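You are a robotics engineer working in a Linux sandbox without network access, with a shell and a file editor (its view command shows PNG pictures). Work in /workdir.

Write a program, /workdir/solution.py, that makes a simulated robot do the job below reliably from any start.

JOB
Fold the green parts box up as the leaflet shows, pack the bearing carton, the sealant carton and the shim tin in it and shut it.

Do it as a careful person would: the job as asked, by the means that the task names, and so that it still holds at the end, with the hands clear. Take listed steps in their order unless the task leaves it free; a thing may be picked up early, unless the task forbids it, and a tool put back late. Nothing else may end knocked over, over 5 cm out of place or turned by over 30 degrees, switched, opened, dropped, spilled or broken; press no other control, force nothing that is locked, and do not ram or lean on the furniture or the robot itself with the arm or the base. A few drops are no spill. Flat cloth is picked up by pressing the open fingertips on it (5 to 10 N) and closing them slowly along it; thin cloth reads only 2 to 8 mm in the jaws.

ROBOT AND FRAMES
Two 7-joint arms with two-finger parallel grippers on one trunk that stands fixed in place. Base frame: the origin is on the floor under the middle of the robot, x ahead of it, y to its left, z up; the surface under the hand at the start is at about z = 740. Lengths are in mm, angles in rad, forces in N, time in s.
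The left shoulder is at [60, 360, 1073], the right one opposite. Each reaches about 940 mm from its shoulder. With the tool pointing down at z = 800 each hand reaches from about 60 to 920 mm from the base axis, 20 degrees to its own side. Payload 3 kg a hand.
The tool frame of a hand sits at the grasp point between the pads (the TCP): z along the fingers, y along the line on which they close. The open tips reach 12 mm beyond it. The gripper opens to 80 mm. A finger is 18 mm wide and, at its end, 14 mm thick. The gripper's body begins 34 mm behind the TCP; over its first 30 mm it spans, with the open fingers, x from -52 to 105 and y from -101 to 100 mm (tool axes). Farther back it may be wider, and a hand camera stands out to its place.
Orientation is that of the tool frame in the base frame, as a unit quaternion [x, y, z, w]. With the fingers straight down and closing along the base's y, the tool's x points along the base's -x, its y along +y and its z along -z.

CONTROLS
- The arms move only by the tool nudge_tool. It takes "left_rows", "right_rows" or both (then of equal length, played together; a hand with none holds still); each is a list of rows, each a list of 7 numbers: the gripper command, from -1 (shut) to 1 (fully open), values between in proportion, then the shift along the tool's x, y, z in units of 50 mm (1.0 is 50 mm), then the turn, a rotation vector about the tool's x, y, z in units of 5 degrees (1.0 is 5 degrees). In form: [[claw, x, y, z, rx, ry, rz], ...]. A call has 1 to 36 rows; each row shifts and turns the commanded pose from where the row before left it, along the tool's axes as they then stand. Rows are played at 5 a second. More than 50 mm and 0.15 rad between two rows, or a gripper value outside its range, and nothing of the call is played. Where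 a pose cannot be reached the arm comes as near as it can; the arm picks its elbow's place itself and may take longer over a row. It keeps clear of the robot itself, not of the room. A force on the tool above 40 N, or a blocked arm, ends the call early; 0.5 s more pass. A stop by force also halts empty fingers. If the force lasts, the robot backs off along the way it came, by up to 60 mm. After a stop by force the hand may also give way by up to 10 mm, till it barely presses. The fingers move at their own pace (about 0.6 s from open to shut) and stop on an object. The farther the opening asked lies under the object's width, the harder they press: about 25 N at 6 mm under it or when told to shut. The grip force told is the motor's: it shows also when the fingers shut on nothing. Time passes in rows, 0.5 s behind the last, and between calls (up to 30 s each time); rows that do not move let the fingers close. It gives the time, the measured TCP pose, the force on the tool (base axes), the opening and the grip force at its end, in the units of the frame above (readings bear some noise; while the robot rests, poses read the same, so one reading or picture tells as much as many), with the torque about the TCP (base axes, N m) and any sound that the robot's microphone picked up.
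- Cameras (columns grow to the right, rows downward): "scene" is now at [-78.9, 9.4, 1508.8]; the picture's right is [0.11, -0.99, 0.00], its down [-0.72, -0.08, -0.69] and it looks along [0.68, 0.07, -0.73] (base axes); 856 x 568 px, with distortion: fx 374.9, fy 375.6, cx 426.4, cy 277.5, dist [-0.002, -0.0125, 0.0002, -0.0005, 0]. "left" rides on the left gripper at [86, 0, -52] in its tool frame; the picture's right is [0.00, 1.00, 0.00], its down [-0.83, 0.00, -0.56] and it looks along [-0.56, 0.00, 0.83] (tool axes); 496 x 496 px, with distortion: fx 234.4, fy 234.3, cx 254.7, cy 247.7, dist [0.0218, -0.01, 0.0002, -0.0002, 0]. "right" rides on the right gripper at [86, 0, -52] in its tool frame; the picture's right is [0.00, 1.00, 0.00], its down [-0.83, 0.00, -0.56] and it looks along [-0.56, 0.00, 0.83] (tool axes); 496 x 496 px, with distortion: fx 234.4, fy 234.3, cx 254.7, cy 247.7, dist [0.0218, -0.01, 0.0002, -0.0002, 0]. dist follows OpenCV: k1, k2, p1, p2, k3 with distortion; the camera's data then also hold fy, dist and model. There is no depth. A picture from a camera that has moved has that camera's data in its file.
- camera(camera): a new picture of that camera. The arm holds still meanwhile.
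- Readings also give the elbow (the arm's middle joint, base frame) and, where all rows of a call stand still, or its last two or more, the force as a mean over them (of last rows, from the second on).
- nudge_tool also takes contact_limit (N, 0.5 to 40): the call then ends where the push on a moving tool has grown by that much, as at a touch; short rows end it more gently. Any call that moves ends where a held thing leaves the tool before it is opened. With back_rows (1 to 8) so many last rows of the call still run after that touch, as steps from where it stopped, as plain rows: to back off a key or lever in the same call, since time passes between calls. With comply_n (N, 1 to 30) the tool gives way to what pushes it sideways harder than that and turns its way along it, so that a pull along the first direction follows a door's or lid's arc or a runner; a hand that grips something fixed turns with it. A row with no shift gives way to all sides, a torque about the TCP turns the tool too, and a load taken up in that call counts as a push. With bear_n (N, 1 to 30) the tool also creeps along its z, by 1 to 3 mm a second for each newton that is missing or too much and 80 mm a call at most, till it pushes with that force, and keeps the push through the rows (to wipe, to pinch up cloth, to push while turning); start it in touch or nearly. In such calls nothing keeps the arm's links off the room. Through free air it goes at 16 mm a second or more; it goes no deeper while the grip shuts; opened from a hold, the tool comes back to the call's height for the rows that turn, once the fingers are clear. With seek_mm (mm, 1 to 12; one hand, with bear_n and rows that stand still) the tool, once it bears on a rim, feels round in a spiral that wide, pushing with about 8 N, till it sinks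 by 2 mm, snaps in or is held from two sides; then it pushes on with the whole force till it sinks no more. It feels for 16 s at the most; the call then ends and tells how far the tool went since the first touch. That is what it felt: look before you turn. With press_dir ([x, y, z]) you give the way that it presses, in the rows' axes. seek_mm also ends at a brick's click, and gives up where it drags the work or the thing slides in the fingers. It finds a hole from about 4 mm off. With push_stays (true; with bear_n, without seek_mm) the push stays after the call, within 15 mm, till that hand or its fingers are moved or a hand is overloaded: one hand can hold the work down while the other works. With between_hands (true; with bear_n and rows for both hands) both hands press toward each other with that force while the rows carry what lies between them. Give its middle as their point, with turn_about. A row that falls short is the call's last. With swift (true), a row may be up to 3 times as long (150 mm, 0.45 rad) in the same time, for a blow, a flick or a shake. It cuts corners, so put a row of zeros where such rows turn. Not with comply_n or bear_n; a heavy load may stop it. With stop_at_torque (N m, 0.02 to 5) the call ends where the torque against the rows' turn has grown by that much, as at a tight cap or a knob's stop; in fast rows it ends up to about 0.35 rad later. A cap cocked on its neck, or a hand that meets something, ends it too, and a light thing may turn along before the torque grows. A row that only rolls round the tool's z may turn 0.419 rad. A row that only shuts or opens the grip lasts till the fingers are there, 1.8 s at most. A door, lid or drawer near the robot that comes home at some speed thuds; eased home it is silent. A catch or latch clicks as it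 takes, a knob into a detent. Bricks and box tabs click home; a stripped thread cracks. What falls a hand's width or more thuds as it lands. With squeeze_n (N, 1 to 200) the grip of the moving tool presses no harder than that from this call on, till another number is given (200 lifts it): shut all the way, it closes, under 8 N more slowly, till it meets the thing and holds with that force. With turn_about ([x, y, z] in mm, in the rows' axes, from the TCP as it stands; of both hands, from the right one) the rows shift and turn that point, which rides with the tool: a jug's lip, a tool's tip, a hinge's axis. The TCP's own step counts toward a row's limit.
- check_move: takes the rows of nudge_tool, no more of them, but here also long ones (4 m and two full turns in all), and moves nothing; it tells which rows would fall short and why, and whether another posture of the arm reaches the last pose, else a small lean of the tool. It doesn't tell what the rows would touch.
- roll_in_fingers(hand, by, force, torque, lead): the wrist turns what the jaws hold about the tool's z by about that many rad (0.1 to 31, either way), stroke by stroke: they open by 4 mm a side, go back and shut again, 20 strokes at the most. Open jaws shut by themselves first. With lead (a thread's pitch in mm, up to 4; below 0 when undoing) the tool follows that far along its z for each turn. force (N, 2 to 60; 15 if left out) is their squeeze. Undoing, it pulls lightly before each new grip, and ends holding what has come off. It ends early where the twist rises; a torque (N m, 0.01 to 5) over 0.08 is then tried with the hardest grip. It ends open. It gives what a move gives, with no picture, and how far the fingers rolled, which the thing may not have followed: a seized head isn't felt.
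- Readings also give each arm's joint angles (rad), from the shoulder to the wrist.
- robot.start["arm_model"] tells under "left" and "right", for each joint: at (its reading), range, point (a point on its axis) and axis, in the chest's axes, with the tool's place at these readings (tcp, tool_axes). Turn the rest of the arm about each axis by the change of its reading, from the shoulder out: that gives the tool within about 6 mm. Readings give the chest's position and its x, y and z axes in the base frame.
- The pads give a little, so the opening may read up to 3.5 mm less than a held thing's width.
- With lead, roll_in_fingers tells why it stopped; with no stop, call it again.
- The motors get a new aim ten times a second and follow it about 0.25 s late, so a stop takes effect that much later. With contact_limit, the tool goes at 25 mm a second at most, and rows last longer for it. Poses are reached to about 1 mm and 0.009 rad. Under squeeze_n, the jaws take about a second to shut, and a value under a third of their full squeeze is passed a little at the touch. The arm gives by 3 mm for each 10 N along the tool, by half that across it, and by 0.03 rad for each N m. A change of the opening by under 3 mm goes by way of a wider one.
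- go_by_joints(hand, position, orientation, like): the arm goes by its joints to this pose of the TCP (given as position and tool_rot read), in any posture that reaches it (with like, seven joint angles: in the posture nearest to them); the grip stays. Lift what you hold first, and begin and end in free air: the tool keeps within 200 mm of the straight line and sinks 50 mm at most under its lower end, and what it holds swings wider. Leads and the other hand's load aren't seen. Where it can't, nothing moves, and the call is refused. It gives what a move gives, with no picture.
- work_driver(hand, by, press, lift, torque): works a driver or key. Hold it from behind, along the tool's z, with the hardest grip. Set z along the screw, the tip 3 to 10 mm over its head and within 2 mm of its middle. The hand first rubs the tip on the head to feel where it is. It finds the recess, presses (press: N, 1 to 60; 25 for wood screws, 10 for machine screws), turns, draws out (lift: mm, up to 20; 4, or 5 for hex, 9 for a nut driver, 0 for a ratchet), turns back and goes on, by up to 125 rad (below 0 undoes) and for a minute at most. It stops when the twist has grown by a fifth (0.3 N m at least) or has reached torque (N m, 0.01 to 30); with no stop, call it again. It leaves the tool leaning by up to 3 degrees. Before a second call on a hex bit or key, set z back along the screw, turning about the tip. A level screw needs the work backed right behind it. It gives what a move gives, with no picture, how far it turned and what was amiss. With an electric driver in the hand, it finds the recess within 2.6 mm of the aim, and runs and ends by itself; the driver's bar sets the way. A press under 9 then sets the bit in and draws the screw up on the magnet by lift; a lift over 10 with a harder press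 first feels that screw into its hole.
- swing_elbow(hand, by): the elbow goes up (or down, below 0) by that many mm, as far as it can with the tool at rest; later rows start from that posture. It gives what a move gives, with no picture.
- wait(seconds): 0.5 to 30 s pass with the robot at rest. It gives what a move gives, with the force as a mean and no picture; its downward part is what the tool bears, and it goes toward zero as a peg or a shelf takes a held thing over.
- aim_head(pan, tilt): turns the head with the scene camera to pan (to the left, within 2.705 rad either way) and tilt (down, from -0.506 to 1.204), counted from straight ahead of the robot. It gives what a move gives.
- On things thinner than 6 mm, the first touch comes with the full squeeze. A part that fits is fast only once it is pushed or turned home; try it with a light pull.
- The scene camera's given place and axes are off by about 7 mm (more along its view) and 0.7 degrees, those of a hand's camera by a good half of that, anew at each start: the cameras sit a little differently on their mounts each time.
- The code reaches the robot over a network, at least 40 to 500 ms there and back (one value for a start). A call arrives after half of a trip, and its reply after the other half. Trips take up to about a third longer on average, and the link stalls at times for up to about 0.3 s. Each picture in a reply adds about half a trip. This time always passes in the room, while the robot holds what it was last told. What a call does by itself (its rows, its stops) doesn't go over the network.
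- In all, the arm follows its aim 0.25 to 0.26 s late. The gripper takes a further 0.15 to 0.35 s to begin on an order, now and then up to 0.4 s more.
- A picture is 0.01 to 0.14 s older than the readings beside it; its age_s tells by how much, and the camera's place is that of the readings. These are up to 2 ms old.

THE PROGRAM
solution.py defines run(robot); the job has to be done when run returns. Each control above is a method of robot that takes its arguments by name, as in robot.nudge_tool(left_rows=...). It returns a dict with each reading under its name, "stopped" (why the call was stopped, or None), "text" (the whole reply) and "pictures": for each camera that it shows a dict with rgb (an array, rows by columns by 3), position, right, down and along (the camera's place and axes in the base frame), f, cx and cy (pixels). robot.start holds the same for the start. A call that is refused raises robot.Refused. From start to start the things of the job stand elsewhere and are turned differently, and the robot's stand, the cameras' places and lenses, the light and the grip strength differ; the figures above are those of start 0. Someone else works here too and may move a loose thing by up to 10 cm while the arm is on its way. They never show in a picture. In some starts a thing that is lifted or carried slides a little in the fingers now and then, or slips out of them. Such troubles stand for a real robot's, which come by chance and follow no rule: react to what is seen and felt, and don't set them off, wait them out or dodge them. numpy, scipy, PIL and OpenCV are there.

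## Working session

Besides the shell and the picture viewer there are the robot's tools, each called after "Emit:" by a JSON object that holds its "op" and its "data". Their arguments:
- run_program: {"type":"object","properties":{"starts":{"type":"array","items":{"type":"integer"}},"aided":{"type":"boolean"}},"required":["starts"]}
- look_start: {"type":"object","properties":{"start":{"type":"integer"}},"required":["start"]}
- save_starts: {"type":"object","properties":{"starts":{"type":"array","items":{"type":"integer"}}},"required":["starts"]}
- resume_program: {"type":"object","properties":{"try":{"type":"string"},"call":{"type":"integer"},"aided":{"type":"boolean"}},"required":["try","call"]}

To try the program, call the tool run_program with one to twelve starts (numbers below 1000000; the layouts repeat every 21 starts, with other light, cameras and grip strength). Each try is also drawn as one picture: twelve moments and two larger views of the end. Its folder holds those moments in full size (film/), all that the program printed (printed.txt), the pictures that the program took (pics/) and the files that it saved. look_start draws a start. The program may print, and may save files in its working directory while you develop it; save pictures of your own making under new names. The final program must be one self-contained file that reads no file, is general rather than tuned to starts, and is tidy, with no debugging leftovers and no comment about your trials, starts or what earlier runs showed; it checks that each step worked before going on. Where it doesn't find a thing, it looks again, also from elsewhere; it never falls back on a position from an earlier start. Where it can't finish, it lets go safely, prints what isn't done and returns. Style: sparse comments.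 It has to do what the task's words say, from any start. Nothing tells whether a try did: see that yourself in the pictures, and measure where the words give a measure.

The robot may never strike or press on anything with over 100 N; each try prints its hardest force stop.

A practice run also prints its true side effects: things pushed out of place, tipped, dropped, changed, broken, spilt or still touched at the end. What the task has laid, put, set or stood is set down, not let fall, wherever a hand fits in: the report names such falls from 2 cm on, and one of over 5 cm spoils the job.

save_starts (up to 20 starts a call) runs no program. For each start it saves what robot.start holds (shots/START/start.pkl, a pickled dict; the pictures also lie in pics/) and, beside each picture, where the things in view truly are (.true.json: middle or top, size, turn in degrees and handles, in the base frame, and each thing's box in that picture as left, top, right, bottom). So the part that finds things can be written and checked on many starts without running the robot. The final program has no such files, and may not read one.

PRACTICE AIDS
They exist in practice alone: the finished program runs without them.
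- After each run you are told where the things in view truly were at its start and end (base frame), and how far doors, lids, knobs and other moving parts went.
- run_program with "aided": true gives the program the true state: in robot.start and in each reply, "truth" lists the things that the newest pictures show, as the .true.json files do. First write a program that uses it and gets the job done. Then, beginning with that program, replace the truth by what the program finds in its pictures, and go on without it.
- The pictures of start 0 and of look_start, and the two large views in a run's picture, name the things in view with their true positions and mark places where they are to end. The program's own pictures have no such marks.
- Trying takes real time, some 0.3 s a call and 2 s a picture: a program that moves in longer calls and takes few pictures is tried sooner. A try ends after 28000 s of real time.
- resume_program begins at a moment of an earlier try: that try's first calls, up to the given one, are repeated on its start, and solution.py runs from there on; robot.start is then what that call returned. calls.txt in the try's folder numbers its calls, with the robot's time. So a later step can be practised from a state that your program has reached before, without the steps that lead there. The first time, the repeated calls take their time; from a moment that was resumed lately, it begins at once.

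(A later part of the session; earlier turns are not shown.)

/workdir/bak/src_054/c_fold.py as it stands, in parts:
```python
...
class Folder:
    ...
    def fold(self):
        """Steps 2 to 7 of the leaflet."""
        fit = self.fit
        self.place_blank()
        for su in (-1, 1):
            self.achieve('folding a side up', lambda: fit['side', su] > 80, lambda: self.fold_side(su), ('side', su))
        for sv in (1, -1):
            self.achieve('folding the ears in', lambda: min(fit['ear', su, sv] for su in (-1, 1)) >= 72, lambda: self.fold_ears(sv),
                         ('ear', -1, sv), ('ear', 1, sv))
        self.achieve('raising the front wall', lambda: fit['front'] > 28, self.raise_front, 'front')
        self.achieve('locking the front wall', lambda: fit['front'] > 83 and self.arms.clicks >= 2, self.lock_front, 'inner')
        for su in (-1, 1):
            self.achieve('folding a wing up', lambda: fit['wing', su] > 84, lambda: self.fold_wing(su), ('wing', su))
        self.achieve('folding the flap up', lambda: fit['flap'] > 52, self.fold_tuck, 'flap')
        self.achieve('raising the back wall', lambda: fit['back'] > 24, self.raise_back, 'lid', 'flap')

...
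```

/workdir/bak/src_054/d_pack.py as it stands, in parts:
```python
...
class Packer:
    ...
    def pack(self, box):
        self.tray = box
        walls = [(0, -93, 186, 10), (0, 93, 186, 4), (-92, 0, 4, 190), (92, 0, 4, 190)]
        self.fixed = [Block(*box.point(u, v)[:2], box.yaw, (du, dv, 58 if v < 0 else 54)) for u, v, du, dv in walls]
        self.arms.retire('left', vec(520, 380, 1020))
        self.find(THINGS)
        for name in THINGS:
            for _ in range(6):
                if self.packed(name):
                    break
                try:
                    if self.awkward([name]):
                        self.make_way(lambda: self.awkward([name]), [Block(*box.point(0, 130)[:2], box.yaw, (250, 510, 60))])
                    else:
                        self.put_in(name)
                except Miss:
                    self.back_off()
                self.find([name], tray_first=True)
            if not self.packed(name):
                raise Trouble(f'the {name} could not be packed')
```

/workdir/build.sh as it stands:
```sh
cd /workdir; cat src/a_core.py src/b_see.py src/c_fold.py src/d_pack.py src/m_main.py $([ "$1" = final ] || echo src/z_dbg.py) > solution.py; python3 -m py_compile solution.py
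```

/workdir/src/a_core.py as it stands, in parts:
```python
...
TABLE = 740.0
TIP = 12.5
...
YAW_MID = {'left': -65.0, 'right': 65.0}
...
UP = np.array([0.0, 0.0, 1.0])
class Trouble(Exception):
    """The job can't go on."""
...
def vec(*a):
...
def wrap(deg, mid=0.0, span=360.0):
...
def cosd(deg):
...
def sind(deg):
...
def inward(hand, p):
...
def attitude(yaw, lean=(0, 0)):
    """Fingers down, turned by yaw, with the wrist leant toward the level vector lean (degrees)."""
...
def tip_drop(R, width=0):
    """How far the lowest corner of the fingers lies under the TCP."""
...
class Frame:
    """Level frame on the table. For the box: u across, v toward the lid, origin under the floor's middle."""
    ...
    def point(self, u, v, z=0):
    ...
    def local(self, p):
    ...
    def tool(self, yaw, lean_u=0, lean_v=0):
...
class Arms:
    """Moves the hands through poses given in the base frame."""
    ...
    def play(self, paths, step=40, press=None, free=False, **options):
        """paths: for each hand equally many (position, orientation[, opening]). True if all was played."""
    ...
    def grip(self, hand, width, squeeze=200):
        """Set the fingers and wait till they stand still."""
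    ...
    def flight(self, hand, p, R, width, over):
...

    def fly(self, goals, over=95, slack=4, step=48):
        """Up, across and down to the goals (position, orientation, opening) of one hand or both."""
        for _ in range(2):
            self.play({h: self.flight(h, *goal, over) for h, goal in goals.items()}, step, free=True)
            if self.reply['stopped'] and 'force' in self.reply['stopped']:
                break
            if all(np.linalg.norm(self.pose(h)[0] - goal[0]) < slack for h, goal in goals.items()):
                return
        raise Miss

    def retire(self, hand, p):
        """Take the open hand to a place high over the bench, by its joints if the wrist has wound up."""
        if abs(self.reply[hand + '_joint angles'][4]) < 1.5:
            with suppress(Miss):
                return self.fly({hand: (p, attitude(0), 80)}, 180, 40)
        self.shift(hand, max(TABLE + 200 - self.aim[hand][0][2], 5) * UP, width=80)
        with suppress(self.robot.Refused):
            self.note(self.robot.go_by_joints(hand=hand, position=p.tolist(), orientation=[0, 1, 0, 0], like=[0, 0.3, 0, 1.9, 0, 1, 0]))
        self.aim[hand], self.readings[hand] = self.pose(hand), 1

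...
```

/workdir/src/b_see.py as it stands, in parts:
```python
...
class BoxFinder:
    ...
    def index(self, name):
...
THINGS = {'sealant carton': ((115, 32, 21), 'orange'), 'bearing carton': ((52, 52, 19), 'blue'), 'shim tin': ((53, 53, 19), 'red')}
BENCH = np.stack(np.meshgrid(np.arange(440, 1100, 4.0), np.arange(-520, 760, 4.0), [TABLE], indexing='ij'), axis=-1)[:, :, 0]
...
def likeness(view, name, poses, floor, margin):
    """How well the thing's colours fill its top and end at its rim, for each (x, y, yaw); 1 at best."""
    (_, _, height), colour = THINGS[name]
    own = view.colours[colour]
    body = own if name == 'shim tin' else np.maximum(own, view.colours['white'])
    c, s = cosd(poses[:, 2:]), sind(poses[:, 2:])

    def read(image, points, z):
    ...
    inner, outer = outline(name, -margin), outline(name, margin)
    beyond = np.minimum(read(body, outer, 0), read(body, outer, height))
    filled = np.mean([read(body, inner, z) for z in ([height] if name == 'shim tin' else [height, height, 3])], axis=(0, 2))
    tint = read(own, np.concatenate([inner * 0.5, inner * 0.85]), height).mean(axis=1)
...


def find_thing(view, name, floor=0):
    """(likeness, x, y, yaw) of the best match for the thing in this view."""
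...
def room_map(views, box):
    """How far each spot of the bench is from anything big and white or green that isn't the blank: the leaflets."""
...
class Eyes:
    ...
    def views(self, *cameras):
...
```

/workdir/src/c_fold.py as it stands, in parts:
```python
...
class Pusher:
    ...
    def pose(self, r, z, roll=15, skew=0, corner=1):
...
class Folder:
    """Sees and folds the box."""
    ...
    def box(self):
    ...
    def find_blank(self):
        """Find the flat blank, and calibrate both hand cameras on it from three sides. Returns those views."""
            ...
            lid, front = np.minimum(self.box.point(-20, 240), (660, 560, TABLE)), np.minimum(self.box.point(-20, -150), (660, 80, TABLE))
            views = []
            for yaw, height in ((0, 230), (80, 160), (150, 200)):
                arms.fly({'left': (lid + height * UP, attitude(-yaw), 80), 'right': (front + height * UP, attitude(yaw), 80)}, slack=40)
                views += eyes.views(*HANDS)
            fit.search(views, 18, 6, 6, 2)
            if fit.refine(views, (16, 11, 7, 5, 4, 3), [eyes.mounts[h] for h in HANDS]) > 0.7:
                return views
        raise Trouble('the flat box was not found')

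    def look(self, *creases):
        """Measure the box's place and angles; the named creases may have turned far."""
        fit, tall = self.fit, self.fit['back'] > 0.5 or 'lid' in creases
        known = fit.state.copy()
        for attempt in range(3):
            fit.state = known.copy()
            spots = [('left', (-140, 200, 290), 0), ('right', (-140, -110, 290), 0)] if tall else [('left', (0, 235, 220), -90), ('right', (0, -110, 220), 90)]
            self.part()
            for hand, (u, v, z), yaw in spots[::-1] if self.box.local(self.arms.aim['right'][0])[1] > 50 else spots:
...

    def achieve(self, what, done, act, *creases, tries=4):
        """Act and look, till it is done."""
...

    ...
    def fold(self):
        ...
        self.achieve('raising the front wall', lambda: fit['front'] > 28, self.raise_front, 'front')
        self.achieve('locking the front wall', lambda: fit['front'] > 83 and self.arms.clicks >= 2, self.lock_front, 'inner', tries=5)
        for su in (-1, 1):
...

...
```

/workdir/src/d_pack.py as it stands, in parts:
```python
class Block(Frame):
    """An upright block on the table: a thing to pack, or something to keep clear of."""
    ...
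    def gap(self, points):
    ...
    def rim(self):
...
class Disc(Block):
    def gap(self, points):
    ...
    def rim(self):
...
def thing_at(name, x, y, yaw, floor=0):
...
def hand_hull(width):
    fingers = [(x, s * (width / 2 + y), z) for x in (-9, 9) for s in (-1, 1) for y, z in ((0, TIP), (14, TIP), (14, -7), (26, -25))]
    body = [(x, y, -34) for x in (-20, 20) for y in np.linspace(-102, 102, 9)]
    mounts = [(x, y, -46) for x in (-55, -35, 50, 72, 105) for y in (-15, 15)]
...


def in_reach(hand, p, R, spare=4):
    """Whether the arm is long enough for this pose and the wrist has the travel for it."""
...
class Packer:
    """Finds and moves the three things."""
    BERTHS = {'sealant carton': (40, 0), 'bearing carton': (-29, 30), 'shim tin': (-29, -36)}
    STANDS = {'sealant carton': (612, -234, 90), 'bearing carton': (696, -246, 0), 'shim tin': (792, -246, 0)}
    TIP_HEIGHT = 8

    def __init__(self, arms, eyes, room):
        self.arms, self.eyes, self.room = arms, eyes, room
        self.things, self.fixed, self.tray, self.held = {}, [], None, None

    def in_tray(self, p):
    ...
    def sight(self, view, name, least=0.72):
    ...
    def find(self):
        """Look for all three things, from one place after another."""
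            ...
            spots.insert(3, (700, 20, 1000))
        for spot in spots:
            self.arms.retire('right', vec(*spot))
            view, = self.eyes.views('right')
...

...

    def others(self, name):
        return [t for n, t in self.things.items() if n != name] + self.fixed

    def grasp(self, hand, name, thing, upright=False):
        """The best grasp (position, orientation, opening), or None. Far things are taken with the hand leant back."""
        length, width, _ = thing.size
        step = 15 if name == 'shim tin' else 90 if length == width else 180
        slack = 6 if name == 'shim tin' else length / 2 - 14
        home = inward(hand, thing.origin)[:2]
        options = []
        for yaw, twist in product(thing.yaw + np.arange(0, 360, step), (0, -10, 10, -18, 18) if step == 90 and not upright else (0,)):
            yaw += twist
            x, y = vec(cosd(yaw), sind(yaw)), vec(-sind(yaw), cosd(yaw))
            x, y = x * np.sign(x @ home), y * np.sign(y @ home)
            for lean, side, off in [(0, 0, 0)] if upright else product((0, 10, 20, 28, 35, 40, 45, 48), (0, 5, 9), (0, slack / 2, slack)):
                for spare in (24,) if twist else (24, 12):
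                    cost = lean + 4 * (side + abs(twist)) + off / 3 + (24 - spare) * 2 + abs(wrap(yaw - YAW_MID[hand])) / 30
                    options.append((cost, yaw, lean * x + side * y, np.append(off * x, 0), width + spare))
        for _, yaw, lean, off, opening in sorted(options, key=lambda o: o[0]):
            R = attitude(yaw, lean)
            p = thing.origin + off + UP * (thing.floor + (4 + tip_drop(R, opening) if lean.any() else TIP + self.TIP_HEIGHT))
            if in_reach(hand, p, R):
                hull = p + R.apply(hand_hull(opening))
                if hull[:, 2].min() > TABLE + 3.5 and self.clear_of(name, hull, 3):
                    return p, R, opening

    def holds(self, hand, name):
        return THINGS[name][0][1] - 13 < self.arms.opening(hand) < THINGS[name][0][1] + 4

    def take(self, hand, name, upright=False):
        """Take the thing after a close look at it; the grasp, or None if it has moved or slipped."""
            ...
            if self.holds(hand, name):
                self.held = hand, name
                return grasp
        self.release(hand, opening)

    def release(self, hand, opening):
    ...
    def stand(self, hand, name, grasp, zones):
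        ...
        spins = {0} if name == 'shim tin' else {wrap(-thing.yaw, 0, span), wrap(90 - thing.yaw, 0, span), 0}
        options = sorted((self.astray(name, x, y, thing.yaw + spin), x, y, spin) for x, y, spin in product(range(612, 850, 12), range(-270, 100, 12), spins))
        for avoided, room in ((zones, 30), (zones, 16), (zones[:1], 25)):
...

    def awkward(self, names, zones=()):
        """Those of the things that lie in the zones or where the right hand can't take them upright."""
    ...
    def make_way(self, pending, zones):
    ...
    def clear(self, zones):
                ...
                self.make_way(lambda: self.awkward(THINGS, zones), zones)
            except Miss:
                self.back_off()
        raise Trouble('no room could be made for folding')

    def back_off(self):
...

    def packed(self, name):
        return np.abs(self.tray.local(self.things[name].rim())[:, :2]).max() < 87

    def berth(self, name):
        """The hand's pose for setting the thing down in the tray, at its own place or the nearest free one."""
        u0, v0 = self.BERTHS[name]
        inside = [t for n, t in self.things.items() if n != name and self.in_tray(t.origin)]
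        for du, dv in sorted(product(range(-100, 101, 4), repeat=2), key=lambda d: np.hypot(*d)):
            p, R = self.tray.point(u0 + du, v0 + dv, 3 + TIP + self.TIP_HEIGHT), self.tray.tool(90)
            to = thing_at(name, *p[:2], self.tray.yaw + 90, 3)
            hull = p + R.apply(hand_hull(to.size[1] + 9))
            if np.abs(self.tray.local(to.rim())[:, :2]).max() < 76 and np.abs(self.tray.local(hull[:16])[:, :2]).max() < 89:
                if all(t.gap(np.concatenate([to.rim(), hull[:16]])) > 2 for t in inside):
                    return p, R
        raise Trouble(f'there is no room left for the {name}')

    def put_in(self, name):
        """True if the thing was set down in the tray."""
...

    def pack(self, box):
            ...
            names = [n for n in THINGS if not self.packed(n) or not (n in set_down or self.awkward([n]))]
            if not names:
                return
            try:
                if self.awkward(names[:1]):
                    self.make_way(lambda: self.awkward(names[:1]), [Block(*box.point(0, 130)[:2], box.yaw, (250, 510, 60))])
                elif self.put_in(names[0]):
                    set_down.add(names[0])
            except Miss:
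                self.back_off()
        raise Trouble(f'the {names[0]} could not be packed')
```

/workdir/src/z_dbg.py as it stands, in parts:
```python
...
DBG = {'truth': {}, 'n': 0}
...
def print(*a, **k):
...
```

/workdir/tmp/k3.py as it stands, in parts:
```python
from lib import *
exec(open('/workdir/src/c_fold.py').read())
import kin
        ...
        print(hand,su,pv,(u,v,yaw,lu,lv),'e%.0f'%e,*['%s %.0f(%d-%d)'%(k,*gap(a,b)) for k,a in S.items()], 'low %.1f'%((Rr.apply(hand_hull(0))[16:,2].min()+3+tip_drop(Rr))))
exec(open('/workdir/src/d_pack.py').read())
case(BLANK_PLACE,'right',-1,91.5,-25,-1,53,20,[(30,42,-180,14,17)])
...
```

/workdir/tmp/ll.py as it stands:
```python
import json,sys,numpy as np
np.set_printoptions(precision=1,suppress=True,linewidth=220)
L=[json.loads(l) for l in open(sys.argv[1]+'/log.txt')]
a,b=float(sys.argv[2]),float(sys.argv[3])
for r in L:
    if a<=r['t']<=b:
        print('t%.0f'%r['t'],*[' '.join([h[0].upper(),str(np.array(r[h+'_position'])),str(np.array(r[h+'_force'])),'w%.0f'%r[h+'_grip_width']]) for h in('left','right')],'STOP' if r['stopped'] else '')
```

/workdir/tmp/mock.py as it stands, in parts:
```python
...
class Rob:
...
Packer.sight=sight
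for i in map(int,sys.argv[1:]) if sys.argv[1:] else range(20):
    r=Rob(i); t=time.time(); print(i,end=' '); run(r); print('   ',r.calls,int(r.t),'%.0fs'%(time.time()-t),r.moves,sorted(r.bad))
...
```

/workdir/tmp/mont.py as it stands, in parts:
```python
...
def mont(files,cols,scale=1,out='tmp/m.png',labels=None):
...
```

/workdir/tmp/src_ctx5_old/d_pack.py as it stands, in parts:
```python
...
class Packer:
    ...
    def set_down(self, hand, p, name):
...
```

```bash
cd /workdir && python3 - <<'EOF'
p='src/b_see.py'; s=open(p).read()
s=s.replace("for z in ([height] if name == 'shim tin' else [height, height, 3])]","for z in ([height, height, 3] if name == 'sealant carton' else [height])]")
open(p,'w').write(s)

p='src/a_core.py'; s=open(p).read()
old=s[s.index("    def fly(self"):s.index("    def retire(")]
new='''    def fly(self, goals, over=95, slack=4, step=48):
        """Up, across and down to the goals (position, orientation, opening) of one hand or both."""
        off = np.inf
        for attempt in range(3):
            if off < 15:
                for h in goals:
                    self.aim[h], self.readings[h] = (self.pose(h)[0], self.aim[h][1]), 1
            self.play({h: [goal] if off < 15 else self.flight(h, *goal, over) for h, goal in goals.items()}, step, free=True)
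            if self.reply['stopped'] and 'force' in self.reply['stopped']:
                break
            off = max(np.linalg.norm(self.pose(h)[0] - goal[0]) for h, goal in goals.items())
            if off < slack + attempt:
                return
        raise Miss

'''
s=s.replace(old,new)
open(p,'w').write(s)

p='src/c_fold.py'; s=open(p).read()
s=s.replace("*creases, tries=4)","*creases, tries=6)").replace("self.lock_front, 'inner', tries=5)","self.lock_front, 'inner')")
open(p,'w').write(s)

p='src/d_pack.py'; s=open(p).read()
s=s.replace("body = [(x, y, -34) for x in (-20, 20) for y in np.linspace(-102, 102, 9)]",
            "body = [(x, y, -34) for x in (-20, 20) for y in np.linspace(-102, 102, 21)] + [(x, y, -34) for x in (-10, 0, 10) for y in (-102, 102)]")
old=s[s.index("        for spot in spots:\n            self.arms.retire"):s.index("    def others(")]
new='''        views = []
        for spot in spots:
            self.arms.retire('right', vec(*spot))
            views += self.eyes.views('right')
            missing = [name for name in missing if not self.sight(views[-1], name)]
            if not missing:
                return
        views += self.eyes.views('scene')
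        for name in missing:
            if not any(self.sight(view, name, least) for least in (0.62, 0.52) for view in views):
                raise Trouble(f'the {name} was not found')

    def clear_of(self, name, hull):
        cell = np.clip((hull[:, :2] - BENCH[0, 0, :2]) / 4, 0, vec(*self.room.shape) - 1).astype(int)
        return self.room[cell[:, 0], cell[:, 1]].min() > 16 and all(t.gap(hull) > self.margin for t in self.others(name))

'''
s=s.replace(old,new).replace("self.clear_of(name, hull, 3)","self.clear_of(name, hull)")
s=s.replace("self.things, self.fixed, self.tray, self.held = {}, [], None, None","self.things, self.fixed, self.tray, self.held = {}, [], None, None\n        self.margin = 3")
s=s.replace("""                self.held = hand, name
                return grasp
        self.release(hand, opening)""","""                self.held, self.margin = (hand, name), 3
                return grasp
        else:
            self.margin = min(self.margin + 2, 7)
        self.release(hand, opening)""")
s=s.replace("STANDS = {'sealant carton': (612, -234, 90), 'bearing carton': (696, -246, 0), 'shim tin': (792, -246, 0)}","STANDS = {'sealant carton': (612, -228, 90), 'bearing carton': (696, -240, 0), 'shim tin': (792, -240, 0)}")
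s=s.replace("range(-270, 100, 12)","range(-264, 100, 12)")
old=s[s.index("            try:\n                if self.awkward(names[:1]):"):s.index("            except Miss:\n                self.back_off()\n        raise Trouble(f'the {names[0]}")]
new='''            try:
                if not self.awkward(names[:1]) and self.put_in(names[0]):
                    set_down.add(names[0])
                elif self.awkward(names[:1]):
                    self.make_way(lambda: self.awkward(names[:1]), [Block(*box.point(0, 130)[:2], box.yaw, (250, 510, 60))])
'''
s=s.replace(old,new)
open(p,'w').write(s)
EOF
cd tmp; python3 - <<'EOF'
s=open('mock.py').read()
a=s.index("for i in map(int,sys.argv[1:])")
open('mocklib.py','w').write(s[:a])
EOF
cat > mc.py <<'EOF'
from mocklib import *
import io,contextlib
from multiprocessing import Pool
def one(seed):
    g=np.random.default_rng(seed); r=Rob(seed%20); arms=Arms(r); F=Folder(arms,Eyes(r)); V=F.find_blank()
    P=Packer(arms,Eyes(r),room_map(V,F.box)); tray=Frame(648,-35,0)
    r.items={n:list(Packer.STANDS[n]) for n in THINGS}; n=list(THINGS)[seed%3]
    while True:
        a=g.uniform(0,6.28); d=g.uniform(30,110); it=[r.items[n][0]+d*np.cos(a),r.items[n][1]+d*np.sin(a),r.items[n][2]+g.uniform(-45,45)]
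        if seed%2: it=[g.uniform(590,720),g.uniform(-200,60),g.uniform(0,180)]
        t=thing_at(n,*it); rim=t.rim(); L=np.abs(tray.local(rim)[:,:2])
        inside=(L<88).all(); out=((L[:,0]>95)|(L[:,1]>100)).all()
        if (inside or out) and rim[:,0].min()>540 and rim[:,1].min()>-298 and all(thing_at(m,*r.items[m]).gap(rim)>4 for m in THINGS if m!=n and not(inside)): break
    r.items[n]=it; it=np.round(it); t0=time.time()
    try: P.pack(tray); res='ok'
    except (Trouble,Miss) as e: res=str(e)
    edge=max(np.abs(tray.local(thing_at(m,*r.items[m]).rim())[:,:2]).max() for m in THINGS)
    return seed,n[:4],it,'in' if inside else 'out',res,int(edge),r.moves,int(time.time()-t0)
R=Pool(2).map(one,range(int(sys.argv[1]),int(sys.argv[2])))
for x in R:
    if x[4]!='ok' or x[5]>80: print(*x)
print(len(R),'bad',sum(x[4]!='ok' for x in R),'tmax',max(x[7] for x in R))
EOF
time python3 mc.py 0 120; cd ..; time python3 tmp/mock.py 2>&1 | paste - - | cut -c1-150
```

```text
0 The box is folded, packed and shut.	    310 894 5s ['ra0', 'ri0', 'ra0', 'ra0', 'ra0', 'ri0'] []
1 The box is folded, packed and shut.	    295 863 5s ['ri0', 'ra0', 'ra0', 'ra0', 'ri0'] []
2 The box is folded, packed and shut.	    280 833 4s ['ra0', 'ra0', 'ra0', 'ri0'] []
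3 The box is folded, packed and shut.	    295 867 6s ['ra0', 'ri35', 'ra0', 'ra0', 'ri0'] []
4 The box is folded, packed and shut.	    295 866 4s ['ra0', 'ra0', 'ra0', 'ra0', 'ri0'] []
5 The box is folded, packed and shut.	    310 903 7s ['ra0', 'ra0', 'ri40', 'ra0', 'ra0', 'ri0'] []
6 The box is folded, packed and shut.	    310 904 11s ['ra0', 'ra40', 'ri0', 'ra0', 'ra0', 'ri0'] []
7 The box is folded, packed and shut.	    310 897 4s ['ra0', 'ra0', 'ri0', 'ra0', 'ra0', 'ri0'] []
8 The box is folded, packed and shut.	    310 902 6s ['ri0', 'ra0', 'ra0', 'ra5', 'ra0', 'ri0'] []
9 The box is folded, packed and shut.	    310 894 4s ['ra10', 'ra0', 'ri0', 'ra0', 'ra0', 'ri0'] []
10 The box is folded, packed and shut.	    295 860 12s ['ra28', 'ra0', 'ra0', 'ra0', 'ri0'] []
11 The box is folded, packed and shut.	    310 895 5s ['ra0', 'ra0', 'ri0', 'ra0', 'ra0', 'ri0'] []
12 The box is folded, packed and shut.	    310 894 5s ['ra0', 'ra0', 'ri0', 'ra0', 'ra0', 'ri0'] []
13 The box is folded, packed and shut.	    295 866 4s ['ra10', 'ri0', 'ra0', 'ra0', 'ri0'] []
14 The box is folded, packed and shut.	    295 862 9s ['ri0', 'ra0', 'ra0', 'ra0', 'ri0'] []
15 The box is folded, packed and shut.	    295 861 8s ['ra0', 'ra20', 'ra0', 'ra0', 'ri0'] []
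16 The box is folded, packed and shut.	    310 895 7s ['ra0', 'ri20', 'ra5', 'ra0', 'ra0', 'ri0'] []
17 The box is folded, packed and shut.	    310 895 6s ['ra0', 'ra10', 'ri10', 'ra0', 'ra0', 'ri0'] []
18 The box is folded, packed and shut.	    310 903 10s ['ra0', 'ra40', 'ri10', 'ra0', 'ra0', 'ri0'] []
19 The box is folded, packed and shut.	    295 864 4s ['ri0', 'ra0', 'ra0', 'ra0', 'ri0'] []multiprocessing.pool.RemoteTraceback: 
"""
Traceback (most recent call last):
  File "/workdir/tmp/mc.py", line 6, in one
    P=Packer(arms,Eyes(r),room_map(V,F.box)); tray=Frame(648,-35,0)
                          ~~~~~~~~^^^^^^^^^
  File "<string>", line 516, in room_map
ValueError: cannot reshape array of size 52800 into shape ()
"""

The above exception was the direct cause of the following exception:

Traceback (most recent call last):
  File "/workdir/tmp/mc.py", line 19, in <module>
    R=Pool(2).map(one,range(int(sys.argv[1]),int(sys.argv[2])))
ValueError: cannot reshape array of size 52800 into shape ()

real	0m1.566s
user	0m2.290s
sys	0m0.143s

real	2m5.024s
user	2m4.150s
sys	0m0.849s
```

```bash
cd /workdir; time python3 tmp/mc.py 0 150
```

```text
1 bear [594.  -4.  97.] in ok 83 ['ra0', 'ri0'] 0
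5 shim [681. -83. 144.] in there is no room left for the bearing carton 231 ['ra0'] 1
7 bear [611. -41.   8.] in there is no room left for the shim tin 231 ['ra0'] 1
9 seal [647. -74.  12.] in there is no room left for the shim tin 231 ['ra0'] 1
11 shim [692. -26.  92.] in there is no room left for the bearing carton 231 ['ra0'] 1
13 bear [643. -65.  21.] in there is no room left for the sealant carton 250 [] 0
19 bear [671. -87.  80.] in there is no room left for the shim tin 231 ['ra0'] 1
21 seal [675. -86.   0.] in there is no room left for the shim tin 231 ['ra0'] 1
23 shim [605. -30. 154.] in there is no room left for the bearing carton 231 ['ra0'] 1
31 bear [651. -24.   7.] in there is no room left for the sealant carton 250 [] 1
37 bear [672. -96. 179.] in the bearing carton lies where it cannot be moved 231 ['ra0'] 5
39 seal [630. -49. 142.] in there is no room left for the shim tin 231 ['ra0'] 1
41 shim [698.  21.  63.] in there is no room left for the bearing carton 231 ['ra0'] 1
43 bear [699. -47.  40.] in the bearing carton lies where it cannot be moved 231 ['ra0'] 6
45 seal [677. -37. 151.] in the sealant carton lies where it cannot be moved 231 [] 6
49 bear [671. -29.   2.] in there is no room left for the shim tin 231 ['ra0'] 2
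51 seal [674.  22.   6.] in ok 84 ['ra0', 'ri0'] 0
57 seal [660. -83.  16.] in there is no room left for the shim tin 231 ['ra0'] 1
59 shim [671. -12. 137.] in there is no room left for the bearing carton 231 ['ra0'] 2
61 bear [682. -87. 180.] in there is no room left for the shim tin 231 ['ra0'] 1
63 seal [632. -68.  14.] in there is no room left for the shim tin 231 ['ra0'] 2
65 shim [701. -36.  87.] in there is no room left for the bearing carton 231 ['ra0'] 1
67 bear [629. -45.  78.] in there is no room left for the sealant carton 250 [] 1
69 seal [627. -57. 156.] in there is no room left for the shim tin 231 ['ra0'] 2
75 seal [592. -60.  77.] in ok 85 ['ra0', 'ri0'] 0
77 shim [693.  -3. 109.] in there is no room left for the bearing carton 231 ['ra0'] 1
79 bear [671. -67. 111.] in there is no room left for the shim tin 231 ['ra0'] 2
83 shim [667. -73. 102.] in there is no room left for the bearing carton 231 ['ra0'] 1
87 seal [682. -56.  45.] in there is no room left for the shim tin 231 ['ra0'] 2
89 shim [593. -60. 162.] in ok 81 ['ra0', 'ra0'] 0
91 bear [628.  17. 163.] in ok 84 ['ra0', 'ri0'] 0
95 shim [639. -93.  86.] in ok 84 ['ra0', 'ra0'] 0
103 bear [647. -75. 133.] in there is no room left for the sealant carton 250 [] 0
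105 seal [627. -55. 132.] in there is no room left for the shim tin 231 ['ra0'] 2
107 shim [686. -72.  14.] in there is no room left for the bearing carton 231 ['ra0'] 1
109 bear [633. -44.  35.] in there is no room left for the sealant carton 250 [] 0
113 shim [669. -81. 180.] in there is no room left for the bearing carton 231 ['ra0'] 1
117 seal [637. -67.  54.] in the sealant carton lies where it cannot be moved 231 [] 5
125 shim [605. -41. 132.] in there is no room left for the bearing carton 231 ['ra0'] 1
127 bear [631. -48.  76.] in there is no room left for the sealant carton 250 [] 0
129 seal [ 602. -163.  164.] out the sealant carton lies where it cannot be moved 231 [] 6
131 shim [705.   4. 126.] in there is no room left for the bearing carton 231 ['ra0'] 1
133 bear [665. -44.  43.] in there is no room left for the sealant carton 250 [] 0
135 seal [667. -55.  30.] in there is no room left for the shim tin 231 ['ra0'] 1
137 shim [671. -78.  86.] in there is no room left for the bearing carton 231 ['ra0'] 1
143 shim [675. -16. 159.] in there is no room left for the bearing carton 231 ['ra0'] 1
145 bear [657. -35.  35.] in there is no room left for the sealant carton 250 [] 0
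147 seal [ 714. -186.  163.] out the sealant carton lies where it cannot be moved 231 [] 8
149 shim [686. -81.  36.] in there is no room left for the bearing carton 231 ['ra0'] 1
150 bad 43 tmax 9
real	2m5.253s
user	4m0.364s
sys	0m4.705s
```

```bash
cd /workdir && python3 - <<'EOF'
p='src/d_pack.py'; s=open(p).read()
old=s[s.index("    def grasp(self"):s.index("    def holds(self")]
new='''    def grasp(self, hand, name, thing, upright=False):
        """The best grasp (position, orientation, opening), or None. Far things are taken with the hand leant back."""
        length, width, _ = thing.size
        step = 15 if name == 'shim tin' else 90 if length == width else 180
        slack = 6 if name == 'shim tin' else length / 2 - 14
        home = inward(hand, thing.origin)[:2]
        stances = [(0, 0, 0)] if upright else list(product((0, 10, 20, 28, 35, 40, 45, 48), (0, 5, 9), (0, slack / 2, slack)))
        options = []
        for yaw, twist in product(thing.yaw + np.arange(0, 360, step), (0, -10, 10, -18, 18) if step == 90 and not upright else (0,)):
            yaw += twist
            x, y = vec(cosd(yaw), sind(yaw)), vec(-sind(yaw), cosd(yaw))
            x, y = x * np.sign(x @ home), y * np.sign(y @ home)
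            for (lean, side, off), spare, rise in product(stances, (24,) if twist else (24, 12), (0, 4) if thing.floor else (0,)):
                cost = lean + 4 * (side + abs(twist)) + off / 3 + (24 - spare) * 2 + 8 * rise + abs(wrap(yaw - YAW_MID[hand])) / 30
                options.append((cost, yaw, lean * x + side * y, np.append(off * x, thing.floor + rise), width + spare))
        for _, yaw, lean, off, opening in sorted(options, key=lambda o: o[0]):
            R = attitude(yaw, lean)
            p = thing.origin + off + UP * (4 + tip_drop(R, opening) if lean.any() else TIP + self.TIP_HEIGHT)
            if in_reach(hand, p, R):
                hull = p + R.apply(hand_hull(opening))
                if hull[:, 2].min() > TABLE + 3.5 and self.clear_of(name, hull):
                    return p, R, opening

'''
s=s.replace(old,new)
old=s[s.index("    def packed(self"):s.index("    def put_in(self")]
new='''    def packed(self, name):
        return np.abs(self.tray.local(self.things[name].rim())[:, :2]).max() < 92

    def berth(self, name):
        """The hand's pose for setting the thing down in the tray, at its own place or the nearest free one."""
        inside = [t for n, t in self.things.items() if n != name and self.in_tray(t.origin)]
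        places = sorted(product(range(-68, 69, 3), repeat=2), key=lambda q: np.hypot(*(vec(*q) - self.BERTHS[name])))
        for limit, yaw, (u, v) in product((76, 82), (90, 0), places):
            p, R = self.tray.point(u, v, 3 + TIP + self.TIP_HEIGHT), self.tray.tool(yaw)
            rim, fingers = thing_at(name, *p[:2], self.tray.yaw + yaw, 3).rim(), p + R.apply(hand_hull(THINGS[name][0][1] + 9)[:16])
            if np.abs(self.tray.local(rim)[:, :2]).max() < limit and np.abs(self.tray.local(fingers)[:, :2]).max() < 89:
                if all(t.gap(np.concatenate([rim, fingers])) > 2 for t in inside):
                    return p, R
        raise Trouble(f'there is no room left for the {name}')

'''
s=s.replace(old,new)
s=s.replace("BERTHS = {'sealant carton': (40, 0), 'bearing carton': (-29, 30), 'shim tin': (-29, -36)}","BERTHS = {'sealant carton': (40, 1), 'bearing carton': (-29, 31), 'shim tin': (-29, -35)}")
s=s.replace("""            if not names:
                return
            try:
                if not self.awkward(names[:1]) and self.put_in(names[0]):
                    set_down.add(names[0])
                elif self.awkward(names[:1]):
                    self.make_way(lambda: self.awkward(names[:1]), [Block(*box.point(0, 130)[:2], box.yaw, (250, 510, 60))])
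""","""            if not names:
                return
            name = max(names, key=self.packed)
            try:
                if not self.awkward([name]) and self.put_in(name):
                    set_down.add(name)
                elif self.awkward([name]) and not self.packed(name):
                    self.make_way(lambda: self.awkward([name]), [Block(*box.point(0, 130)[:2], box.yaw, (250, 510, 60))])
""").replace("raise Trouble(f'the {names[0]} could not be packed')","raise Trouble(f'the {name} could not be packed')")
open(p,'w').write(s)
EOF
time python3 tmp/mc.py 0 150; cat tmp/res.py; grep -n "L1[5-7]" runs/056_start36/dbg.txt
```

```text
1 bear [594.  -4.  97.] in ok 83 ['ra0', 'ri0'] 0
9 seal [647. -74.  12.] in there is no room left for the shim tin 231 ['ra0'] 3
21 seal [675. -86.   0.] in ok 84 ['ra0', 'ri0'] 1
41 shim [698.  21.  63.] in ok 82 ['ra0', 'ra0'] 1
43 bear [699. -47.  40.] in ok 87 ['ra0', 'ri0'] 2
51 seal [674.  22.   6.] in ok 84 ['ra0', 'ri0'] 0
75 seal [592. -60.  77.] in ok 85 ['ra0', 'ri0'] 0
103 bear [647. -75. 133.] in there is no room left for the shim tin 231 ['ra0'] 6
129 seal [ 602. -163.  164.] out the sealant carton lies where it cannot be moved 231 [] 6
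131 shim [705.   4. 126.] in ok 83 ['ra0', 'ra0'] 1
147 seal [ 714. -186.  163.] out the sealant carton lies where it cannot be moved 231 [] 8
150 bad 4 tmax 8
# usage: res.py RUN LOOKNUM CODEFILE  -> solution.py that resumes there
import sys,json,os
run,n,code=sys.argv[1],int(sys.argv[2]),sys.argv[3]
S=json.load(open(f'runs/{run}/state{n:02d}.json'))
calls=[l.split() for l in open(f'runs/{run}/calls.txt') if l[0].isdigit()]
c=min((c for c in calls if c[3]!='camera'),key=lambda c:abs(float(c[1])-S['t']))
os.system('sh build.sh')
open('solution.py','a').write(f'''

S = {S!r}
def run(robot):
    arms, eyes = Arms(robot), Eyes(robot)
    folder = Folder(arms, eyes); fit = folder.fit
    packer = Packer(arms, eyes, np.full(BENCH.shape[:2], 500.))
    fit.state[:] = S['state']; arms.clicks = S['clicks']
    for k, v in S['mounts'].items(): eyes.mounts[k][:] = v
    packer.things = {{n: thing_at(n, *t) for n, t in S['things'].items()}}
    try:
        test(arms, eyes, folder, fit, packer)
    except (Trouble, Miss) as e:
        print('ENDED', repr(e))
'''+open(code).read())
print(run,c)
21:t805 L15 q0.86 [651.1 -32.1   0.4] err [ 1.1  0.9 -0.6] WT=89/84 BW=27/27 L=9/9 LF=42/42
28:t930 L16 q0.87 [651.4 -32.2   0.4] err [ 1.4  0.8 -0.6] WT=89/84
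29:t990 L17 q0.92 [651.8 -33.1   0.4] err [ 1.8 -0.1 -0.6] WT=89/84 BW=88/88 L=92/92 LBE=85/90 RFE=83/90
real	1m31.876s
user	2m51.052s
sys	0m3.897s
```

```bash
cd /workdir
cat > tmp/e7.py <<'EOF'
import builtins
def print(*a, **k): builtins.print(*a, **k)
def test(arms, eyes, folder, fit, packer):
    box = folder.box; packer.tray = box
    arms.retire('left', vec(520, 380, 1020))
    packer.find()
    for name, u, v in DROPS:
        g = packer.take('right', name, True)
        high = TABLE + TIP + 8 + 69; R = box.tool(90)
        arms.play({'right': [(np.append(g[0][:2], high), g[1]), (np.append(box.point(u, -170)[:2], high), R), (np.append(box.point(u, v)[:2], high), R)]}, step=20, free=True)
        arms.grip('right', 75); packer.held = None
    for spot in ((640, -140, 1000), box.point(15, -60, 230), (560, -260, 1020)):
        arms.retire('right', vec(*spot)); DBG['truth'] = {}
        view, = eyes.views('right')
        for name, u, v in DROPS:
            T = DBG['truth'].get(name, {}); r = find_thing(view, name)
            print(name[:4], '%.2f' % r[0], box.local(vec(*r[1:3], 740))[:2], '%.0f' % r[3], 'true', T and (box.local(vec(*T['centre'])), T.get('yaw'), T.get('tilt')))
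DROPS = [('sealant carton', 50, -110), ('bearing carton', -58, -82), ('shim tin', -3, -104)]
EOF
python3 tmp/res.py 056_start36 15 tmp/e7.py
```

```text
056_start36 ['313', '804.6', 's', 'nudge_tool']
```

Emit:
{"op": "resume_program", "data": {"try": "056_start36", "call": 313, "aided": true}}

```text
start 36: the program crashed; ended at 828 s after 25 calls; force stops 1, the hardest at 40 N; side effects: sb bearing was dropped, not set down; bearing carton was let fall 6 cm into its place; sealant carton was let fall 4 cm into its place; picture: runs/057_start36/film.png
truly, at the start (base frame, mm): green parts box middle [719.0, 216.0, 741.0], turned -2.0 degrees; bearing carton middle [764.0, -140.0, 749.0], turned 80.0 degrees; green parts box inside top [719.0, 218.0, 743.0], turned -2.0 degrees; sealant carton middle [882.0, -72.0, 750.0], turned 161.0 degrees; shim tin middle [661.0, -195.0, 749.0], turned -94.0 degrees; green parts box left back ear middle [605.0, 343.0, 741.0], turned to 0.0 degrees (shut 90.0, open 0.0); green parts box left side middle [601.0, 220.0, 741.0], turned to 0.0 degrees (shut 90.0, open 0.0); green parts box left lid wing middle [619.0, 465.0, 741.0], turned to 0.0 degrees (shut 90.0, open 0.0); green parts box left front ear middle [598.0, 98.0, 741.0], turned to -0.0 degrees (shut 90.0, open 0.0); green parts box back wall middle [723.0, 340.0, 741.0], turned to -0.0 degrees (shut 90.0, open 0.0); selector rail middle [620.0, -525.0, 759.0], turned -90.0 degrees; selector rail middle [664.0, -525.0, 759.0], turned -90.0 degrees; selector rail middle [576.0, -525.0, 759.0], turned -90.0 degrees; green parts box lid middle [727.0, 458.0, 741.0], turned to 0.0 degrees (shut 90.0, open 0.0); green parts box front wall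 middle [715.0, 93.0, 741.0], turned to -0.0 degrees (shut 90.0, open 0.0); green parts box wall top middle [715.0, 63.0, 741.0], turned to -0.0 degrees (shut 90.0, open 0.0)
truly, at the end (base frame, mm): green parts box middle [638.0, 34.0, 742.0], turned -5.0 degrees; bearing carton middle [602.0, -175.0, 749.0], turned -89.0 degrees; green parts box inside top [638.0, 36.0, 743.0], turned -5.0 degrees; sealant carton middle [709.0, -143.0, 778.0], turned 85.0 degrees; shim tin middle [661.0, -195.0, 749.0], turned -94.0 degrees; green parts box wall top middle [625.0, -114.0, 762.0], turned to 45.0 degrees (shut 90.0, open 0.0); green parts box inner wall middle [626.0, -96.0, 783.0], turned to 73.4 degrees (shut 90.0, open 0.0); green parts box front wall middle [627.0, -87.0, 750.0], turned to 19.5 degrees (shut 90.0, open 0.0); green parts box right front ear middle [693.0, -67.0, 770.0], turned to 84.3 degrees (shut 90.0, open 0.0); green parts box left front ear middle [565.0, -57.0, 770.0], turned to 82.8 degrees (shut 90.0, open 0.0); green parts box right side middle [730.0, 26.0, 768.0], turned to 86.8 degrees (shut 90.0, open 0.0); green parts box left side middle [545.0, 42.0, 768.0], turned to 86.8 degrees (shut 90.0, open 0.0); green parts box left lid wing middle [552.0, 287.0, 742.0], turned to 0.1 degrees (shut 90.0, open 0.0); green parts box lid flap middle [669.0, 387.0, 742.0], turned to 0.2 degrees (shut 90.0, open 0.0); green parts box lid middle [659.0, 274.0, 741.0], turned to 0.1 degrees (shut 90.0, open 0.0); selector rail middle [664.0, -525.0, 759.0], turned -90.0 degrees
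truly, parts that move: green parts box left back ear turns from 90 (shut) to 0 (open) degrees: 0 at the start, -30.7 to 140.8 on the way, 80.1 at the end; green parts box left side turns from 90 (shut) to 0 (open) degrees: 0 at the start, -0.1 to 147.5 on the way, 86.8 at the end; green parts box left lid wing turns from 90 (shut) to 0 (open) degrees: 0 at the start, 0 to 0.1 on the way, 0.1 at the end; green parts box left front ear turns from 90 (shut) to 0 (open) degrees: -0 at the start, -29.9 to 143.7 on the way, 82.8 at the end; green parts box back wall turns from 90 (shut) to 0 (open) degrees: -0 at the start, -0.8 to 0.3 on the way, -0.1 at the end; green parts box lid turns from 90 (shut) to 0 (open) degrees: 0 at the start, -0.2 to 0.5 on the way, 0.1 at the end; green parts box front wall turns from 90 (shut) to 0 (open) degrees: -0 at the start, -0.1 to 90.9 on the way, 19.5 at the end; green parts box wall top turns from 90 (shut) to 0 (open) degrees: -0 at the start, -0.4 to 74.5 on the way, 45 at the end
t797 take seal right [ 804.2 -230.5  760.5] lean [-0. -0.] 31.2
t812 take bear right [ 720.  -271.5  760.5] lean [-0. -0.] 51.6
t828 take shim right None 76.9
Traceback (most recent call last):
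  File "solution.py", line 1505, in run
    test(arms, eyes, folder, fit, packer)
    ~~~~^^^^^^^^^^^^^^^^^^^^^^^^^^^^^^^^^
  File "solution.py", line 1517, in test
    arms.play({'right': [(np.append(g[0][:2], high), g[1]), (np.append(box.point(u, -170)[:2], high), R), (np.append(box.point(u, v)[:2], high), R)]}, step=20, free=True)
                                    ~^^^
TypeError: 'NoneType' object is not subscriptable
```

```bash
cd /workdir; ls runs/049_start18/state*; for n in $(ls runs/049_start18/state* | tail -3 | grep -o '[0-9][0-9]\.json' | cut -c1-2); do python3 tmp/res.py 049_start18 $((10#$n)) tmp/e7.py; done
```

```text
runs/049_start18/state01.json
runs/049_start18/state02.json
runs/049_start18/state03.json
049_start18 ['404', '1077.2', 's', 'nudge_tool']
049_start18 ['426', '1130.3', 's', 'nudge_tool']
049_start18 ['478', '1244.6', 's', 'nudge_tool']
```

```bash
cd /workdir && sed -i 's/(np.append(box.point(u, -170)\[:2\], high), R), //' tmp/e7.py && python3 tmp/res.py 049_start18 3 tmp/e7.py
```

```text
049_start18 ['478', '1244.6', 's', 'nudge_tool']
```

Emit:
{"op": "resume_program", "data": {"try": "049_start18", "call": 478, "aided": true}}

```text
start 18: the program crashed; ended at 1306 s after 25 calls; force stops 1, the hardest at 54 N; side effects: bearing carton was let fall 4 cm into its place; picture: runs/058_start18/film.png
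truly, at the start (base frame, mm): green parts box middle [662.0, 396.0, 741.0], turned -1.0 degrees; bearing carton middle [882.0, -38.0, 749.0], turned 172.0 degrees; green parts box inside top [662.0, 397.0, 743.0], turned -1.0 degrees; sealant carton middle [604.0, -45.0, 750.0], turned -19.0 degrees; shim tin middle [777.0, 24.0, 749.0], turned -44.0 degrees; green parts box left front ear middle [543.0, 275.0, 741.0], turned to -0.0 degrees (shut 90.0, open 0.0); green parts box left side middle [544.0, 397.0, 741.0], turned to 0.0 degrees (shut 90.0, open 0.0); green parts box front wall middle [661.0, 272.0, 741.0], turned to -0.0 degrees (shut 90.0, open 0.0); green parts box wall top middle [660.0, 243.0, 741.0], turned to -0.0 degrees (shut 90.0, open 0.0); green parts box left back ear middle [546.0, 520.0, 741.0], turned to 0.0 degrees (shut 90.0, open 0.0); green parts box inner wall middle [660.0, 213.0, 741.0], turned to -0.0 degrees (shut 90.0, open 0.0); green parts box back wall middle [664.0, 519.0, 741.0], turned to -0.0 degrees (shut 90.0, open 0.0); green parts box right front ear middle [779.0, 271.0, 741.0], turned to -0.0 degrees (shut 90.0, open 0.0); green parts box right side middle [781.0, 394.0, 741.0], turned to 0.0 degrees (shut 90.0, open 0.0)
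truly, at the end (base frame, mm): green parts box middle [640.0, -34.0, 741.0], turned -3.0 degrees; bearing carton middle [587.0, -108.0, 769.0], turned 104.0 degrees; green parts box inside top [640.0, -33.0, 743.0], turned -3.0 degrees; sealant carton middle [682.0, -178.0, 778.0], turned -93.0 degrees; shim tin middle [609.0, -71.0, 752.0], turned -18.0 degrees; green parts box wall top middle [635.0, -128.0, 795.0], turned to 78.3 degrees (shut 90.0, open 0.0); green parts box inner wall middle [635.0, -124.0, 770.0], turned to 100.7 degrees (shut 90.0, open 0.0); green parts box left front ear middle [572.0, -124.0, 769.0], turned to 89.6 degrees (shut 90.0, open 0.0); green parts box front wall middle [634.0, -131.0, 768.0], turned to 89.6 degrees (shut 90.0, open 0.0); green parts box left side middle [548.0, -29.0, 768.0], turned to 88.7 degrees (shut 90.0, open 0.0); green parts box right front ear middle [697.0, -131.0, 769.0], turned to 89.9 degrees (shut 90.0, open 0.0); green parts box right side middle [732.0, -39.0, 768.0], turned to 88.6 degrees (shut 90.0, open 0.0); green parts box left back ear middle [582.0, 66.0, 769.0], turned to 83.5 degrees (shut 90.0, open 0.0); green parts box right back ear middle [708.0, 58.0, 769.0], turned to 83.6 degrees (shut 90.0, open 0.0); green parts box back wall middle [646.0, 85.0, 756.0], turned to 32.7 degrees (shut 90.0, open 0.0); green parts box lid flap middle [656.0, 266.0, 890.0], turned to 43.8 degrees (shut 90.0, open 0.0)
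truly, parts that move: green parts box left front ear turns from 90 (shut) to 0 (open) degrees: -0 at the start, -30.2 to 143.3 on the way, 89.6 at the end; green parts box left side turns from 90 (shut) to 0 (open) degrees: 0 at the start, 0 to 147.5 on the way, 88.7 at the end; green parts box front wall turns from 90 (shut) to 0 (open) degrees: -0 at the start, -1 to 91.6 on the way, 89.6 at the end; green parts box wall top turns from 90 (shut) to 0 (open) degrees: -0 at the start, -0.4 to 84.9 on the way, 78.3 at the end; green parts box left back ear turns from 90 (shut) to 0 (open) degrees: 0 at the start, -30.7 to 143.4 on the way, 83.5 at the end; green parts box inner wall turns from 90 (shut) to 0 (open) degrees: -0 at the start, -0 to 121.9 on the way, 100.7 at the end; green parts box back wall turns from 90 (shut) to 0 (open) degrees: -0 at the start, -1.2 to 82.2 on the way, 32.7 at the end; green parts box right front ear turns from 90 (shut) to 0 (open) degrees: -0 at the start, -25.4 to 142.3 on the way, 89.9 at the end
t1271 take seal right [680.1 -37.6 763.5] lean [-0. -0.] 31.7
t1290 take bear right [611.6  -3.4 763.5] lean [-0. -0.] 51.6
t1306 take shim right None 76.9
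Traceback (most recent call last):
  File "solution.py", line 1505, in run
    test(arms, eyes, folder, fit, packer)
    ~~~~^^^^^^^^^^^^^^^^^^^^^^^^^^^^^^^^^
  File "solution.py", line 1517, in test
    arms.play({'right': [(np.append(g[0][:2], high), g[1]), (np.append(box.point(u, v)[:2], high), R)]}, step=20, free=True)
                                    ~^^^
TypeError: 'NoneType' object is not subscriptable
```

```bash
cd /workdir && python3 - <<'EOF'
import sys,glob,os; sys.path.insert(0,'tmp')
from mont import mont
fs=sorted(glob.glob('runs/058_start18/pics/*_right.png')); print(fs[-3:], sorted(glob.glob('runs/058_start18/film/*'))[-3:])
import cv2
f=cv2.imread('runs/058_start18/film.png')[600:]
mont([fs[-1],f[:, 740:1180],f[100:400,250:600]],3,1)
EOF
python3 tmp/ll.py runs/058_start18 1290 1310 | cut -c50-
```

```text
['runs/058_start18/pics/541_right.png', 'runs/058_start18/pics/550_right.png', 'runs/058_start18/pics/558_right.png'] ['runs/058_start18/film/09_975s.png', 'runs/058_start18/film/10_1143s.png', 'runs/058_start18/film/11_1306s.png']
80 R [ 578.  -113.2  830.4] [ 0.   0.5 -1. ] w52 
R [ 578.4 -113.7  830.1] [ 0.4  0.  -0.3] w75 
R [610.8 -70.8 829.8] [-0.2  0.7  0.7] w80 
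80 R [610.2 -67.  828.8] [-0.2  0.  -0.4] w77 
80 R [610.9 -66.4 784. ] [-0.4 -0.3  1.3] w77 STOP
80 R [611.  -66.5 784.1] [-0.7 -0.1  1.4] w77 
80 R [609.  -68.4 859.4] [ 0.6  0.2 -1.1] w77 
```

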